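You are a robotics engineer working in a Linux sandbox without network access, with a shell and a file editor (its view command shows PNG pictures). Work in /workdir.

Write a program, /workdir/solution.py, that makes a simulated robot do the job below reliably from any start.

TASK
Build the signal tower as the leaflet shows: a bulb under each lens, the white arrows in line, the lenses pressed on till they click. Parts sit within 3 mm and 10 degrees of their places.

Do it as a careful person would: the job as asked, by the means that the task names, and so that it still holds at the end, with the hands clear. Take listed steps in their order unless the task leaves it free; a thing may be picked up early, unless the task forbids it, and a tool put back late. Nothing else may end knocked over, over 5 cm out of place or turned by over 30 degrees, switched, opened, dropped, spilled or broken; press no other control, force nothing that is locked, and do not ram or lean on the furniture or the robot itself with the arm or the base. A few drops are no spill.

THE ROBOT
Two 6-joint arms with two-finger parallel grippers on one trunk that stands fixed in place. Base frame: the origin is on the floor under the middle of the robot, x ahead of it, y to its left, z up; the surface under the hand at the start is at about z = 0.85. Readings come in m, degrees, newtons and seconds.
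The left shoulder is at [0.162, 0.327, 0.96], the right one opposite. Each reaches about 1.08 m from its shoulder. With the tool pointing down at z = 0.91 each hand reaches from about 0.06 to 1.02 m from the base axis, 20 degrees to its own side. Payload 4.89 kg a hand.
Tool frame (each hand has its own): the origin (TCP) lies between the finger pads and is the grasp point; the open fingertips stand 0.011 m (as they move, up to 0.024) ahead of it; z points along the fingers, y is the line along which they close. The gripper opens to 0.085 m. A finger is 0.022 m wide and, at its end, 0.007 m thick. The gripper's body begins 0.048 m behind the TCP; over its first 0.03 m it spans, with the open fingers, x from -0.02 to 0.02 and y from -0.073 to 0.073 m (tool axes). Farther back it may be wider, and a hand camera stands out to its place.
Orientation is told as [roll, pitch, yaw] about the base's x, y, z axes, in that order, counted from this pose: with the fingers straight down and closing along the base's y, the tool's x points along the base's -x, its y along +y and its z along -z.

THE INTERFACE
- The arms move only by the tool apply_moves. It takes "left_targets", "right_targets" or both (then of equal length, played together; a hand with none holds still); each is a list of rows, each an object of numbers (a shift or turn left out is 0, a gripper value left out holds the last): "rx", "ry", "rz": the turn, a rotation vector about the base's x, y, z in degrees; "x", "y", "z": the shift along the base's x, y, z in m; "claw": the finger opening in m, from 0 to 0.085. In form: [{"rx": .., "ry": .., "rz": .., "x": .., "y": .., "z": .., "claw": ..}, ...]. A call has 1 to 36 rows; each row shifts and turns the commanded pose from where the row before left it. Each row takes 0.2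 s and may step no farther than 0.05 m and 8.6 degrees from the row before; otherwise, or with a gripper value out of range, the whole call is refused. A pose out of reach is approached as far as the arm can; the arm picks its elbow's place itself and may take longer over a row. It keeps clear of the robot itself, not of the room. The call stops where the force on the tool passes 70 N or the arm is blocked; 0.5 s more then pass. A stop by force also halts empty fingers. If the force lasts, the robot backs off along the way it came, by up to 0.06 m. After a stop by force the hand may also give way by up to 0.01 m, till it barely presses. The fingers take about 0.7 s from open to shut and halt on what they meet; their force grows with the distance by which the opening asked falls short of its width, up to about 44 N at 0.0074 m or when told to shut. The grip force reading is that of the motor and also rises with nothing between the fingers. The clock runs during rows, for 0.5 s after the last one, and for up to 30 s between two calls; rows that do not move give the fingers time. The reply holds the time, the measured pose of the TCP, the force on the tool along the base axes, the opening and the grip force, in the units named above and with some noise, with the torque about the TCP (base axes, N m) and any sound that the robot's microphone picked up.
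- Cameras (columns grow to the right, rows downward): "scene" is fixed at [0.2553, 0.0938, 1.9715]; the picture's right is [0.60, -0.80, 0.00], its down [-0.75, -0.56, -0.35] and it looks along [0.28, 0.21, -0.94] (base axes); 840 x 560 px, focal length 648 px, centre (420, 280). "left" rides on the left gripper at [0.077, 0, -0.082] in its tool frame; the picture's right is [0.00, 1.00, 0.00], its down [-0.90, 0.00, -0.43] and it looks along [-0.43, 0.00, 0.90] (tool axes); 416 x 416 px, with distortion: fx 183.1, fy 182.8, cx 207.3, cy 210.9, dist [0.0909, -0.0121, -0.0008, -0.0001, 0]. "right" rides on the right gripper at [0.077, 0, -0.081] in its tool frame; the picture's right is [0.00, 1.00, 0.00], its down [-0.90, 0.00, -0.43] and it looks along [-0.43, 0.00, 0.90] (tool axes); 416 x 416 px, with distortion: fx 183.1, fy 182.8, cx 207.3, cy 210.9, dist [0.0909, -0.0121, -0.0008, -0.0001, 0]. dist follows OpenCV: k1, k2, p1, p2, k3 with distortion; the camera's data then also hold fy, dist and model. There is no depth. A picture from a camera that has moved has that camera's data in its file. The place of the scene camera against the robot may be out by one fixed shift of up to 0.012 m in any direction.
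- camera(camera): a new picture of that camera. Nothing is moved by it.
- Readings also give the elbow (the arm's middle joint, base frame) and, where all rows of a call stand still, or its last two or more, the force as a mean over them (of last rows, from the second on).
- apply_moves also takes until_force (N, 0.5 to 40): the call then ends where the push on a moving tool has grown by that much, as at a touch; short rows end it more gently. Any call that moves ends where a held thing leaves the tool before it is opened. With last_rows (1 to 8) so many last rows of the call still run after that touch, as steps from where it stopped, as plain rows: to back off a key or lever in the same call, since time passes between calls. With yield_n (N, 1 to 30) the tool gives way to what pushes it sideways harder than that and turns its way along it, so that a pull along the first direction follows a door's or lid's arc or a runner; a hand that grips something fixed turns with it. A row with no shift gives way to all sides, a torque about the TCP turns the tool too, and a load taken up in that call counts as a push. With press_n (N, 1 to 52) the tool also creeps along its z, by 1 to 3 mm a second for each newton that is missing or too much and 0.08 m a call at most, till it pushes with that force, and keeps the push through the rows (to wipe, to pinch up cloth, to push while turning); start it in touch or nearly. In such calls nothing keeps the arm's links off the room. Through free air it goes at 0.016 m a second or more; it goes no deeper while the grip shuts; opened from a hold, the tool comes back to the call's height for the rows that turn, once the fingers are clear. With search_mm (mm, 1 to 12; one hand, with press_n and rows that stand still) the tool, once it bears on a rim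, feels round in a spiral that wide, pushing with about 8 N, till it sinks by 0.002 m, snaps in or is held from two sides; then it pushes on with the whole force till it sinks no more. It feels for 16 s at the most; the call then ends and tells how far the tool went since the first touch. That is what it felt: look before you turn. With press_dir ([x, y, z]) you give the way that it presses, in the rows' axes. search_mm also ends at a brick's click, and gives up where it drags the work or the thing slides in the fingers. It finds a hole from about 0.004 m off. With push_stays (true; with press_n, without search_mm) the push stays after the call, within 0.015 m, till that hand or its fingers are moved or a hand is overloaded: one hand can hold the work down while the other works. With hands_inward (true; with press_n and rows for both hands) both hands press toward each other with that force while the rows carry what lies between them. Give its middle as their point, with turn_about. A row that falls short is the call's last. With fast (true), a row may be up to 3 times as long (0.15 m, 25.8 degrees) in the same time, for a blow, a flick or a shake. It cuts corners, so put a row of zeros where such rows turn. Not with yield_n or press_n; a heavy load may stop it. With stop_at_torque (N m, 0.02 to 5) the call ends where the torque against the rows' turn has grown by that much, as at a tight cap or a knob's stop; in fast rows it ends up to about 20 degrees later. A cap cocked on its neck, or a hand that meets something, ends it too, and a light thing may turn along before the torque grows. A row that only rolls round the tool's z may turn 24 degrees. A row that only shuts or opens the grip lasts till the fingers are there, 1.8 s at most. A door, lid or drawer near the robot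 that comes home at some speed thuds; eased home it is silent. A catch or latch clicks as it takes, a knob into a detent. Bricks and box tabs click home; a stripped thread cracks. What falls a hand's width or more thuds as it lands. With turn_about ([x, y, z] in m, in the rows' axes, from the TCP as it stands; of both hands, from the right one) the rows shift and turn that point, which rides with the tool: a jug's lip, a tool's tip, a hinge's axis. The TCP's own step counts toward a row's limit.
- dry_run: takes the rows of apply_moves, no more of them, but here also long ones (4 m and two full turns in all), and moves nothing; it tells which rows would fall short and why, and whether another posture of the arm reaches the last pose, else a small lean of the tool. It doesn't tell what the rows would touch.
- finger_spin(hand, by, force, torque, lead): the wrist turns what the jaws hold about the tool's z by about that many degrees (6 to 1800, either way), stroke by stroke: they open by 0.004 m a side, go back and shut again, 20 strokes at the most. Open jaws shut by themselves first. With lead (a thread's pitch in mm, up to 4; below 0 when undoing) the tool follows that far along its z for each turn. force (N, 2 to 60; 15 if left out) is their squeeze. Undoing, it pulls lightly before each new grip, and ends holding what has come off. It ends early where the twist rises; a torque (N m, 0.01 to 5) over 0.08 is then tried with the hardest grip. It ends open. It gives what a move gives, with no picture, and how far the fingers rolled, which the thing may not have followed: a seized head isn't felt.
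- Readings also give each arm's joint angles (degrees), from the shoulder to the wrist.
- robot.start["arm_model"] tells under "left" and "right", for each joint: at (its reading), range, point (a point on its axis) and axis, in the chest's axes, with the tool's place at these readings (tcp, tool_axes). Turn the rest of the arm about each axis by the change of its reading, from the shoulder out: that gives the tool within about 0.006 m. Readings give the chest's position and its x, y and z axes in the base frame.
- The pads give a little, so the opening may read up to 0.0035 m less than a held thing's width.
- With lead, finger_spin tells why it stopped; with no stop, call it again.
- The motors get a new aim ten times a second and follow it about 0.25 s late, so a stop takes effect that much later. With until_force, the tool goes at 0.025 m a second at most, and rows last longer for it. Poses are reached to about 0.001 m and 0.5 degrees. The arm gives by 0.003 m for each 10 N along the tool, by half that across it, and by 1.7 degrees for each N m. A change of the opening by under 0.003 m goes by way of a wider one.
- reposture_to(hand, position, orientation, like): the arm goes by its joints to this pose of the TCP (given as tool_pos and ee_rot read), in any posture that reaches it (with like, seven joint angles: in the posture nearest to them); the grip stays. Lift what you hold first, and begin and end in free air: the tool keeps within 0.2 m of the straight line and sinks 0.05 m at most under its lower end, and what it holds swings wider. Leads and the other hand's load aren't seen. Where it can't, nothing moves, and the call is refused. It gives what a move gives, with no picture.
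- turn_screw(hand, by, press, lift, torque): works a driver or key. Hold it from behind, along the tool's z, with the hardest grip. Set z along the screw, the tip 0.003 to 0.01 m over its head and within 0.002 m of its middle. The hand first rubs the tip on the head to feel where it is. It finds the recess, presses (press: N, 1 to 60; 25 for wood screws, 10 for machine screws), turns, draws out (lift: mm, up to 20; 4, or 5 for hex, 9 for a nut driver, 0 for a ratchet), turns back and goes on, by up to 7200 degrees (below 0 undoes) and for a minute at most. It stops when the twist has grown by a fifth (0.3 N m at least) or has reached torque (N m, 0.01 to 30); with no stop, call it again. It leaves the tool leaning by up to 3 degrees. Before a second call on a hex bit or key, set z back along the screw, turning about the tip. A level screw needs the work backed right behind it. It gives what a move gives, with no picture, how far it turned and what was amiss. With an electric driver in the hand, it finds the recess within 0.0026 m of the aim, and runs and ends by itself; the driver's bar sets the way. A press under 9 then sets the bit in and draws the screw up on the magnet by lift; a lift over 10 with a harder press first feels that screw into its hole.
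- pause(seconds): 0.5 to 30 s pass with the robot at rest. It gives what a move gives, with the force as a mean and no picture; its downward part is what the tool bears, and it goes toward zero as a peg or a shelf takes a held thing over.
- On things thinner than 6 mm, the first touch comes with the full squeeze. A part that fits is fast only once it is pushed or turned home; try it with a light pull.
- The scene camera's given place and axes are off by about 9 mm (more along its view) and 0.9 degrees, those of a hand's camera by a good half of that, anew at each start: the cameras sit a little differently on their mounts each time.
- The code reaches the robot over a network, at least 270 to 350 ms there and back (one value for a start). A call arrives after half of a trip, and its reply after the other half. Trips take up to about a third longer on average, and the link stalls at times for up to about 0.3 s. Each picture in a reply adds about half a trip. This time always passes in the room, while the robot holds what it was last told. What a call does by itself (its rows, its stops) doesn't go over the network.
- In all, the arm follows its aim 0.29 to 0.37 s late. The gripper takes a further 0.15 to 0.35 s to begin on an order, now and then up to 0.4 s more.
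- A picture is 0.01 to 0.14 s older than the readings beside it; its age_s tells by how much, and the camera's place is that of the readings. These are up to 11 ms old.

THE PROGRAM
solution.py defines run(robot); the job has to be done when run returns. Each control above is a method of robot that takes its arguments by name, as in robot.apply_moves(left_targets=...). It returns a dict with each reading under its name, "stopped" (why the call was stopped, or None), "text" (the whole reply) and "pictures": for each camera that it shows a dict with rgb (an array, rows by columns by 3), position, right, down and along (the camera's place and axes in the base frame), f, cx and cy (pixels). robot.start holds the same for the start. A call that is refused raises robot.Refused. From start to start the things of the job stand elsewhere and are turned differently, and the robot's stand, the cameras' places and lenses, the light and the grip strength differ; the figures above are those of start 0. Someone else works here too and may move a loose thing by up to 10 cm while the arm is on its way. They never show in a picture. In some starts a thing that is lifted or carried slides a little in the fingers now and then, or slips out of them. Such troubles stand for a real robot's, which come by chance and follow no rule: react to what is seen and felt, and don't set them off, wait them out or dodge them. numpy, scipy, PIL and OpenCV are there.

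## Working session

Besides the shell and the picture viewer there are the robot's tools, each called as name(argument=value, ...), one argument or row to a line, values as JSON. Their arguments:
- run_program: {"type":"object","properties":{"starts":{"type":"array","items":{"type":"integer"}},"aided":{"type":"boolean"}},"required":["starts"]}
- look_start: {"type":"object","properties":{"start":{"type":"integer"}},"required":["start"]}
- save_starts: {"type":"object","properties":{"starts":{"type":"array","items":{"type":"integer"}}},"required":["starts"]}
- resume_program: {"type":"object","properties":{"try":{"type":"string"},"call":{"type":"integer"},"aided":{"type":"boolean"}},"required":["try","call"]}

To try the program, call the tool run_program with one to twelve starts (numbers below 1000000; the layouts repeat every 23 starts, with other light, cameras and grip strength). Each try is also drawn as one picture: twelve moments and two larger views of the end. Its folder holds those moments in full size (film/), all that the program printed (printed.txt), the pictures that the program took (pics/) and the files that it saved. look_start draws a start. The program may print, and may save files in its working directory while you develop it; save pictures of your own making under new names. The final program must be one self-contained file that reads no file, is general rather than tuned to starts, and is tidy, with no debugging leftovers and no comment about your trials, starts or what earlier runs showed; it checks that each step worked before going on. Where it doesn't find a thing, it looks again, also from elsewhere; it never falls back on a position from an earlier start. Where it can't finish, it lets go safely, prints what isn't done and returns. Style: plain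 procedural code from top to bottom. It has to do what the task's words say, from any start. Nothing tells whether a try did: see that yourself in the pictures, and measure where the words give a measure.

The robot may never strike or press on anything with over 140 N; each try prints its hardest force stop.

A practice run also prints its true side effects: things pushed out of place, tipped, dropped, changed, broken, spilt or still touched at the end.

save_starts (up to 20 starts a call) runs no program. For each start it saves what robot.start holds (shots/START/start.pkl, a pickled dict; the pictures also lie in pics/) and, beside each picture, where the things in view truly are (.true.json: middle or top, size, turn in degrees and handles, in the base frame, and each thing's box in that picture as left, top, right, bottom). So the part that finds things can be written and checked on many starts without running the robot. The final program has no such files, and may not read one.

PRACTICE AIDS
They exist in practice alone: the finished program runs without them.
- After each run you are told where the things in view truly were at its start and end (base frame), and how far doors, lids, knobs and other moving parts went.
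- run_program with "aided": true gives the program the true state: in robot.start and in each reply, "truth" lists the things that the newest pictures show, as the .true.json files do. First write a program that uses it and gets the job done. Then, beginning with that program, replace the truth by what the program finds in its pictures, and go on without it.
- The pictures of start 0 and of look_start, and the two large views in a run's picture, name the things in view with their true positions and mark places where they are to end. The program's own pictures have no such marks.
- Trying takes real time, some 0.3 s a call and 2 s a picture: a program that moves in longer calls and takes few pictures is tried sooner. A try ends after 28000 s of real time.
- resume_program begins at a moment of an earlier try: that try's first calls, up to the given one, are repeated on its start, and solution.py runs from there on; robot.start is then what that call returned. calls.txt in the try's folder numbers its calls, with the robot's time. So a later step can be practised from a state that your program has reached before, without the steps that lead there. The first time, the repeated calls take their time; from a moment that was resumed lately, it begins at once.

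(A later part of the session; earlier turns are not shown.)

run_program(
  starts=[223,224,225,226,227,228,229,230,231,232,233,234],
)

```text
start 223: the program ran to its end; ended at 521 s after 198 calls; force stops 0; side effects: none; picture: runs/028_start223/film.png
truly, at the start (base frame, m): bulb middle [0.906, -0.174, 0.865], turned -33.0 degrees; bulb middle [0.632, -0.164, 0.865], turned 110.0 degrees; bulb middle [0.863, 0.102, 0.865], turned -22.0 degrees; green lens middle [0.774, -0.261, 0.886], turned -42.0 degrees; orange lens middle [1.023, -0.081, 0.88], turned -160.0 degrees; red lens middle [0.691, -0.29, 0.883], turned -39.0 degrees
truly, at the end (base frame, m): bulb middle [0.813, -0.148, 0.992], turned -33.0 degrees; bulb middle [0.813, -0.148, 1.032], turned 117.0 degrees; bulb middle [0.814, -0.149, 0.952], turned -14.0 degrees; green lens middle [0.813, -0.148, 0.961], turned -133.0 degrees; orange lens middle [0.813, -0.148, 1.001], turned -135.0 degrees; red lens middle [0.813, -0.148, 1.038], turned -135.0 degrees
truly, parts that move: loose back film margin turns from -100 (shut) to 100 (open) degrees: -0 at the start, -0 to -0 on the way, -0 at the end
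The tower is built.

start 224: the program ran to its end; ended at 540 s after 207 calls; force stops 0; side effects: none; picture: runs/028_start224/film.png
truly, at the start (base frame, m): bulb middle [0.628, 0.462, 0.877], turned -89.0 degrees; bulb middle [0.759, 0.387, 0.865], turned 63.0 degrees; bulb middle [0.508, 0.258, 0.865], turned 175.0 degrees; green lens middle [0.578, 0.122, 0.886], turned -27.0 degrees; orange lens middle [0.515, 0.616, 0.874], turned -38.0 degrees; red lens middle [0.701, 0.479, 0.883], turned -17.0 degrees; tower foot middle [0.63, 0.37, 0.903], turned -90.0 degrees; grey kit board middle [0.625, 0.37, 0.86], turned -90.0 degrees
truly, at the end (base frame, m): green lens middle [0.63, 0.37, 0.961], turned -89.0 degrees; orange lens middle [0.63, 0.37, 1.001], turned -90.0 degrees; red lens middle [0.63, 0.37, 1.038], turned -90.0 degrees
truly, parts that move: emergency stop button slides from 0 (shut) to 5 (open) mm: 0 at the start, 0 to 0 on the way, 0 at the end; loose back film margin turns from -100 (shut) to 100 (open) degrees: -0 at the start, -0 to -0 on the way, -0 at the end; loose front film margin turns from -100 (shut) to 100 (open) degrees: 0.1 at the start, 0.1 to 0.1 on the way, 0.1 at the end
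The tower is built.

start 225: the program ran to its end; ended at 586 s after 231 calls; force stops 0; side effects: none; picture: runs/028_start225/film.png
truly, at the start (base frame, m): bulb middle [0.701, 0.561, 0.865], turned -146.0 degrees; bulb middle [0.433, 0.632, 0.865], turned 20.0 degrees; bulb middle [0.687, 0.474, 0.865], turned 152.0 degrees; green lens middle [0.623, 0.298, 0.886], turned 145.0 degrees; orange lens middle [0.466, 0.501, 0.874], turned -134.0 degrees; red lens middle [0.511, 0.313, 0.883], turned -91.0 degrees; tower foot middle [0.58, 0.42, 0.903], turned -90.0 degrees; grey kit board middle [0.575, 0.42, 0.86], turned -90.0 degrees
truly, at the end (base frame, m): green lens middle [0.58, 0.42, 0.961], turned -89.0 degrees; orange lens middle [0.58, 0.42, 1.001], turned -89.0 degrees; red lens middle [0.58, 0.42, 1.038], turned -90.0 degrees; tower foot middle [0.58, 0.42, 0.903], turned -90.0 degrees; grey kit board middle [0.575, 0.42, 0.86], turned -90.0 degrees
The green slipped from the fingers.
The tower is built.

start 226: the program ran to its end; ended at 642 s after 233 calls; force stops 0; side effects: none; picture: runs/028_start226/film.png
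truly, at the start (base frame, m): bulb middle [0.72, -0.1, 0.865], turned 154.0 degrees; bulb middle [0.812, -0.03, 0.877], turned 89.0 degrees; bulb middle [0.799, -0.253, 0.877], turned -19.0 degrees; green lens middle [0.612, -0.375, 0.874], turned 61.0 degrees; orange lens middle [1.0, -0.103, 0.874], turned 101.0 degrees; red lens middle [0.577, -0.143, 0.871], turned -86.0 degrees; black cylinder middle [0.867, -0.351, 0.909], turned 13.0 degrees; black cylinder middle [0.867, -0.278, 0.909], turned -24.0 degrees; tower foot middle [0.813, -0.148, 0.903], turned -135.0 degrees
truly, at the end (base frame, m): bulb middle [0.813, -0.148, 0.952], turned 98.0 degrees; bulb middle [0.813, -0.149, 0.992], turned -10.0 degrees; green lens middle [0.813, -0.148, 0.961], turned -135.0 degrees; orange lens middle [0.813, -0.148, 1.001], turned -134.0 degrees; red lens middle [0.813, -0.148, 1.038], turned -136.0 degrees
truly, parts that move: emergency stop button slides from 0 (shut) to 5 (open) mm: 0 at the start, 0 to 0 on the way, 0 at the end
The tower is built.

start 227: the program ran to its end; ended at 476 s after 184 calls; force stops 0; side effects: none; picture: runs/028_start227/film.png
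truly, at the start (base frame, m): bulb middle [0.955, -0.054, 0.865], turned 23.0 degrees; bulb middle [0.731, 0.045, 0.865], turned -166.0 degrees; bulb middle [0.705, -0.262, 0.877], turned -87.0 degrees; green lens middle [0.659, -0.389, 0.874], turned 73.0 degrees; orange lens middle [0.677, -0.051, 0.874], turned -97.0 degrees; red lens middle [0.545, -0.358, 0.871], turned 116.0 degrees; tower foot middle [0.742, -0.148, 0.903], turned -135.0 degrees; black cylinder middle [0.796, -0.278, 0.909], turned -24.0 degrees; black cylinder middle [0.796, -0.351, 0.909], turned 13.0 degrees; grey kit board middle [0.739, -0.145, 0.86], turned -135.0 degrees
truly, at the end (base frame, m): bulb middle [0.743, -0.148, 0.952], turned 30.0 degrees; bulb middle [0.742, -0.148, 0.992], turned -157.0 degrees; bulb middle [0.742, -0.149, 1.032], turned -79.0 degrees; green lens middle [0.743, -0.148, 0.961], turned -135.0 degrees; orange lens middle [0.743, -0.148, 1.001], turned -135.0 degrees; red lens middle [0.743, -0.148, 1.038], turned -135.0 degrees
truly, parts that move: emergency stop button slides from 0 (shut) to 5 (open) mm: 0 at the start, 0 to 0 on the way, 0 at the end
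The tower is built.

start 228: the program ran to its end; ended at 503 s after 186 calls; force stops 0; side effects: none; picture: runs/028_start228/film.png
truly, at the start (base frame, m): bulb middle [0.395, 0.408, 0.865], turned 10.0 degrees; bulb middle [0.396, 0.549, 0.865], turned 40.0 degrees; bulb middle [0.519, 0.643, 0.865], turned 46.0 degrees; green lens middle [0.632, 0.186, 0.874], turned -4.0 degrees; orange lens middle [0.536, 0.552, 0.886], turned -30.0 degrees; red lens middle [0.476, 0.122, 0.883], turned 18.0 degrees; tower foot middle [0.53, 0.37, 0.903], turned -90.0 degrees; grey kit board middle [0.525, 0.37, 0.86], turned -90.0 degrees
truly, at the end (base frame, m): green lens middle [0.53, 0.37, 0.961], turned -89.0 degrees; orange lens middle [0.53, 0.37, 1.001], turned -90.0 degrees; red lens middle [0.53, 0.37, 1.038], turned -89.0 degrees; tower foot middle [0.53, 0.37, 0.903], turned -90.0 degrees; grey kit board middle [0.525, 0.37, 0.86], turned -90.0 degrees
truly, parts that move: loose front film margin turns from -100 (shut) to 100 (open) degrees: 0.1 at the start, 0.1 to 0.1 on the way, 0.1 at the end
The tower is built.

start 229: the program ran to its end; ended at 573 s after 206 calls; force stops 0; side effects: none; picture: runs/028_start229/film.png
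truly, at the start (base frame, m): bulb middle [0.722, 0.086, 0.877], turned -79.0 degrees; bulb middle [0.738, -0.16, 0.865], turned 44.0 degrees; bulb middle [0.946, 0.109, 0.877], turned -116.0 degrees; green lens middle [0.587, -0.013, 0.881], turned 112.0 degrees; orange lens middle [0.788, 0.195, 0.874], turned -135.0 degrees; red lens middle [0.541, -0.095, 0.883], turned -38.0 degrees; black cylinder middle [0.796, -0.21, 0.909], turned 13.0 degrees; black cylinder middle [0.796, -0.136, 0.909], turned -24.0 degrees; tower foot middle [0.742, -0.007, 0.903], turned -135.0 degrees; grey kit board middle [0.739, -0.004, 0.86], turned -135.0 degrees; black cylinder middle [0.871, -0.207, 0.909], turned 50.0 degrees; black cylinder middle [0.87, -0.134, 0.909], turned -61.0 degrees
truly, at the end (base frame, m): green lens middle [0.742, -0.007, 0.961], turned -135.0 degrees; orange lens middle [0.742, -0.007, 1.001], turned -135.0 degrees; red lens middle [0.742, -0.007, 1.038], turned -135.0 degrees
truly, parts that move: emergency stop button slides from 0 (shut) to 5 (open) mm: 0 at the start, 0 to 0 on the way, 0 at the end; loose back film margin turns from -100 (shut) to 100 (open) degrees: -0 at the start, -0 to -0 on the way, -0 at the end
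The tower is built.

start 230: the program ran to its end; ended at 473 s after 180 calls; force stops 0; side effects: none; picture: runs/028_start230/film.png
truly, at the start (base frame, m): bulb middle [0.43, 0.395, 0.865], turned -52.0 degrees; bulb middle [0.631, 0.448, 0.865], turned -59.0 degrees; bulb middle [0.404, 0.235, 0.865], turned -93.0 degrees; green lens middle [0.505, 0.177, 0.886], turned 5.0 degrees; orange lens middle [0.455, 0.651, 0.874], turned -111.0 degrees; red lens middle [0.636, 0.181, 0.871], turned -173.0 degrees; tower foot middle [0.53, 0.37, 0.903], turned -90.0 degrees; grey kit board middle [0.525, 0.37, 0.86], turned -90.0 degrees; black cylinder middle [0.66, 0.317, 0.909], turned 21.0 degrees; black cylinder middle [0.71, 0.37, 0.909], turned -16.0 degrees; emergency stop button middle [0.538, 0.936, 0.995], slid to 0.0 (shut 0.0, open 0.005); black cylinder middle [0.759, 0.424, 0.909], turned -53.0 degrees; loose back film margin middle [0.674, 0.901, 1.019], turned to -0.0 degrees (shut -100.0, open 100.0)
truly, at the end (base frame, m): green lens middle [0.53, 0.37, 0.961], turned -90.0 degrees; orange lens middle [0.53, 0.37, 1.001], turned -91.0 degrees; red lens middle [0.53, 0.37, 1.038], turned -89.0 degrees; tower foot middle [0.53, 0.37, 0.903], turned -90.0 degrees; grey kit board middle [0.525, 0.37, 0.86], turned -90.0 degrees
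truly, parts that move: emergency stop button slides from 0 (shut) to 5 (open) mm: 0 at the start, 0 to 0 on the way, 0 at the end; loose back film margin turns from -100 (shut) to 100 (open) degrees: -0 at the start, -0 to -0 on the way, -0 at the end; loose front film margin turns from -100 (shut) to 100 (open) degrees: 0.1 at the start, 0.1 to 0.1 on the way, 0.1 at the end
The tower is built.

start 231: the program ran to its end; ended at 962 s after 358 calls; force stops 0; side effects: none; picture: runs/028_start231/film.png
truly, at the start (base frame, m): bulb middle [0.798, 0.115, 0.865], turned -12.0 degrees; bulb middle [0.714, 0.096, 0.865], turned 29.0 degrees; bulb middle [0.711, -0.283, 0.865], turned 176.0 degrees; green lens middle [0.675, 0.03, 0.874], turned -147.0 degrees; orange lens middle [0.575, -0.056, 0.874], turned 156.0 degrees; red lens middle [0.831, -0.128, 0.877], turned -48.0 degrees; black cylinder middle [0.796, -0.281, 0.909], turned 13.0 degrees; black cylinder middle [0.796, -0.207, 0.909], turned -24.0 degrees; black cylinder middle [0.871, -0.277, 0.909], turned 50.0 degrees; black cylinder middle [0.87, -0.205, 0.909], turned -61.0 degrees; tower foot middle [0.742, -0.078, 0.903], turned -135.0 degrees; signal tower leaflet middle [0.842, -0.573, 0.983], turned -129.0 degrees; grey kit board middle [0.739, -0.074, 0.86], turned -135.0 degrees; black cylinder middle [0.943, -0.202, 0.909], turned -98.0 degrees
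truly, at the end (base frame, m): green lens middle [0.742, -0.078, 0.961], turned -133.0 degrees; orange lens middle [0.742, -0.078, 1.001], turned -133.0 degrees; red lens middle [0.742, -0.078, 1.038], turned -134.0 degrees
The red slipped from the fingers.
The red slipped from the fingers.
The tower is built.

start 232: the program ran to its end; ended at 784 s after 276 calls; force stops 0; side effects: none; picture: runs/028_start232/film.png
truly, at the start (base frame, m): bulb middle [0.408, 0.502, 0.858], turned 93.0 degrees; bulb middle [0.615, 0.622, 0.865], turned -38.0 degrees; bulb middle [0.643, 0.455, 0.865], turned -106.0 degrees; green lens middle [0.529, 0.171, 0.886], turned 82.0 degrees; orange lens middle [0.568, 0.323, 0.886], turned -170.0 degrees; red lens middle [0.411, 0.303, 0.871], turned -10.0 degrees; tower foot middle [0.53, 0.42, 0.903], turned -90.0 degrees; grey kit board middle [0.525, 0.42, 0.86], turned -90.0 degrees
truly, at the end (base frame, m): green lens middle [0.53, 0.42, 0.961], turned -87.0 degrees; orange lens middle [0.53, 0.42, 1.001], turned -89.0 degrees; red lens middle [0.53, 0.42, 1.038], turned -89.0 degrees; tower foot middle [0.53, 0.42, 0.903], turned -90.0 degrees; grey kit board middle [0.525, 0.42, 0.86], turned -90.0 degrees
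truly, parts that move: emergency stop button slides from 0 (shut) to 5 (open) mm: 0 at the start, 0 to 0 on the way, 0 at the end; loose back film margin turns from -100 (shut) to 100 (open) degrees: -0 at the start, -0 to -0 on the way, -0 at the end
The tower is built.

start 233: the program ran to its end; ended at 930 s after 348 calls; force stops 0; side effects: none; picture: runs/028_start233/film.png
truly, at the start (base frame, m): bulb middle [0.589, 0.651, 0.858], turned -8.0 degrees; bulb middle [0.408, 0.31, 0.865], turned -85.0 degrees; bulb middle [0.615, 0.528, 0.865], turned -74.0 degrees; green lens middle [0.627, 0.446, 0.88], turned 87.0 degrees; orange lens middle [0.485, 0.236, 0.886], turned 142.0 degrees; red lens middle [0.381, 0.505, 0.871], turned -11.0 degrees; tower foot middle [0.53, 0.37, 0.903], turned -90.0 degrees; grey kit board middle [0.525, 0.37, 0.86], turned -90.0 degrees; black cylinder middle [0.66, 0.317, 0.909], turned 21.0 degrees; black cylinder middle [0.71, 0.37, 0.909], turned -16.0 degrees; black cylinder middle [0.712, 0.264, 0.909], turned 58.0 degrees; black cylinder middle [0.759, 0.424, 0.909], turned -53.0 degrees
truly, at the end (base frame, m): green lens middle [0.53, 0.37, 0.961], turned -89.0 degrees; orange lens middle [0.53, 0.37, 1.001], turned -86.0 degrees; red lens middle [0.53, 0.37, 1.038], turned -89.0 degrees; tower foot middle [0.53, 0.37, 0.903], turned -90.0 degrees; grey kit board middle [0.525, 0.37, 0.86], turned -90.0 degrees
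truly, parts that move: emergency stop button slides from 0 (shut) to 5 (open) mm: 0 at the start, 0 to 0 on the way, 0 at the end; loose front film margin turns from -100 (shut) to 100 (open) degrees: 0.1 at the start, 0.1 to 0.1 on the way, 0.1 at the end
The orange slipped from the fingers.
The orange slipped from the fingers.
The tower is built.

start 234: the program ran to its end; ended at 611 s after 230 calls; force stops 0; side effects: none; picture: runs/028_start234/film.png
truly, at the start (base frame, m): bulb middle [0.391, 0.475, 0.865], turned -165.0 degrees; bulb middle [0.384, 0.593, 0.858], turned -87.0 degrees; bulb middle [0.507, 0.461, 0.877], turned -79.0 degrees; green lens middle [0.485, 0.124, 0.886], turned -146.0 degrees; orange lens middle [0.572, 0.249, 0.886], turned 63.0 degrees; red lens middle [0.577, 0.077, 0.871], turned -12.0 degrees; tower foot middle [0.53, 0.37, 0.903], turned -90.0 degrees; grey kit board middle [0.525, 0.37, 0.86], turned -90.0 degrees; black cylinder middle [0.66, 0.317, 0.909], turned 21.0 degrees; black cylinder middle [0.71, 0.37, 0.909], turned -16.0 degrees; black cylinder middle [0.759, 0.424, 0.909], turned -53.0 degrees
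truly, at the end (base frame, m): green lens middle [0.53, 0.37, 0.961], turned -90.0 degrees; orange lens middle [0.53, 0.37, 1.001], turned -90.0 degrees; red lens middle [0.53, 0.37, 1.038], turned -90.0 degrees; tower foot middle [0.53, 0.37, 0.903], turned -90.0 degrees; grey kit board middle [0.525, 0.37, 0.86], turned -90.0 degrees
truly, parts that move: emergency stop button slides from 0 (shut) to 5 (open) mm: 0 at the start, 0 to 0 on the way, 0 at the end; loose front film margin turns from -100 (shut) to 100 (open) degrees: 0.1 at the start, 0.1 to 0.1 on the way, 0.1 at the end
The tower is built.
```

```bash
cd /workdir; cmp solution.py runs/028_start234/solution.py && cmp solution.py runs/027_start211/solution.py && echo same; cat runs/02[78]_*/printed.txt | sort | uniq -c; grep -l slipped runs/02[78]_*/printed.txt | wc -l; python3 - <<'E'
import cv2,glob,numpy as np
ims=[cv2.imread(f)[600:1000,20:620] for f in sorted(glob.glob('runs/028_*/film.png'))]
cv2.imwrite('v/end_028.png',np.vstack([np.hstack(ims[i:i+3]) for i in range(0,12,3)]))
E
```

```text
same
      2 The green slipped from the fingers.
      2 The orange slipped from the fingers.
      8 The red slipped from the fingers.
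     24 The tower is built.
8
```

View /workdir/v/end_028.png

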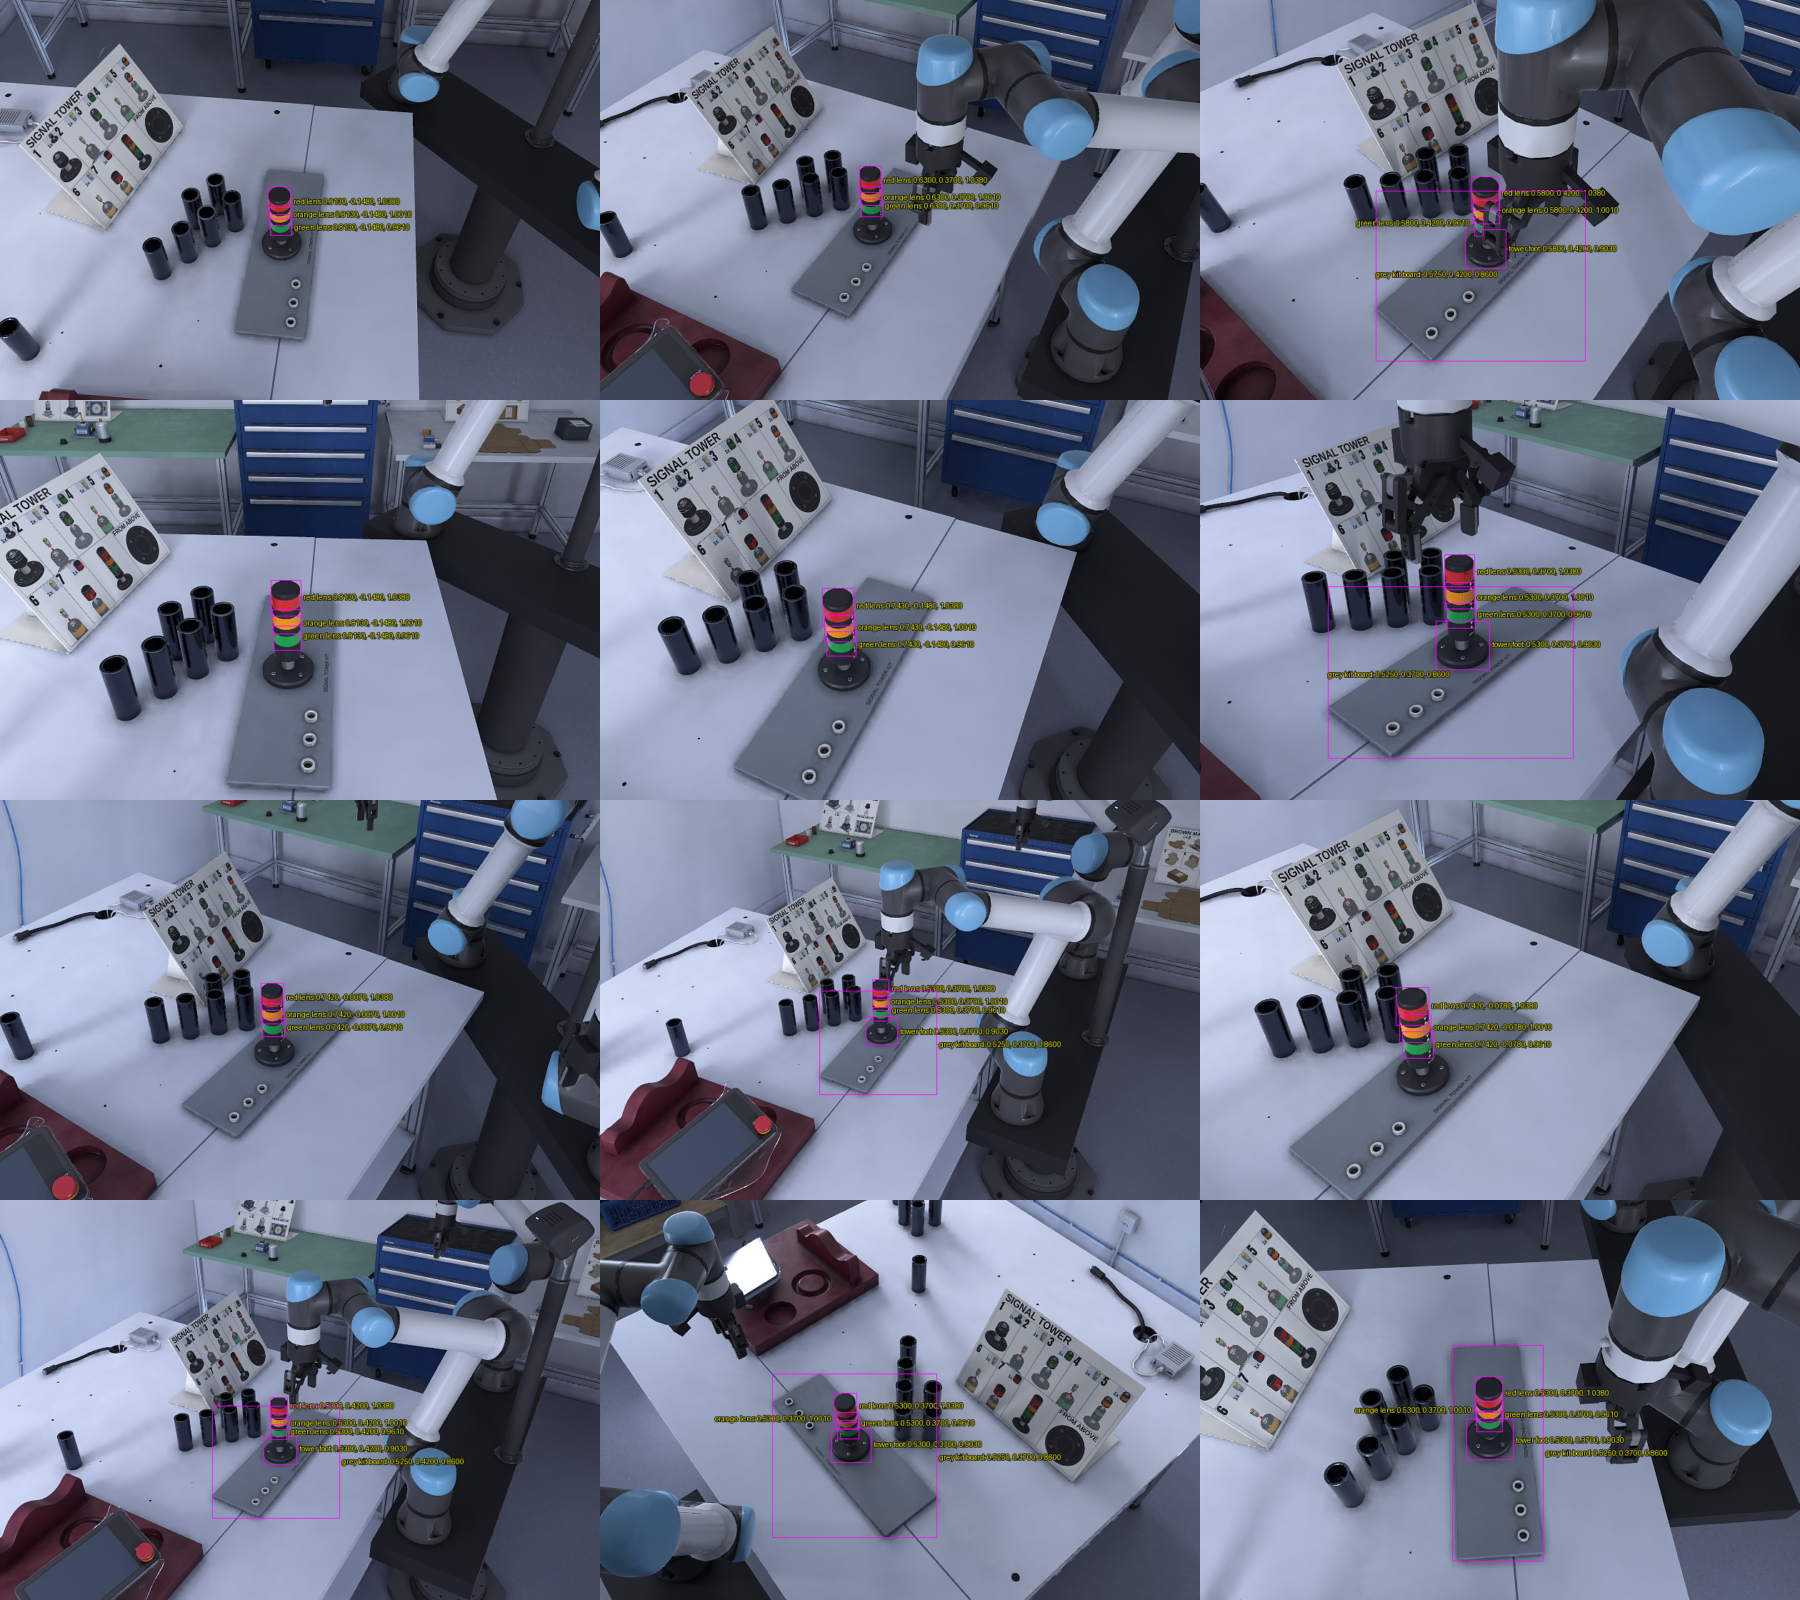

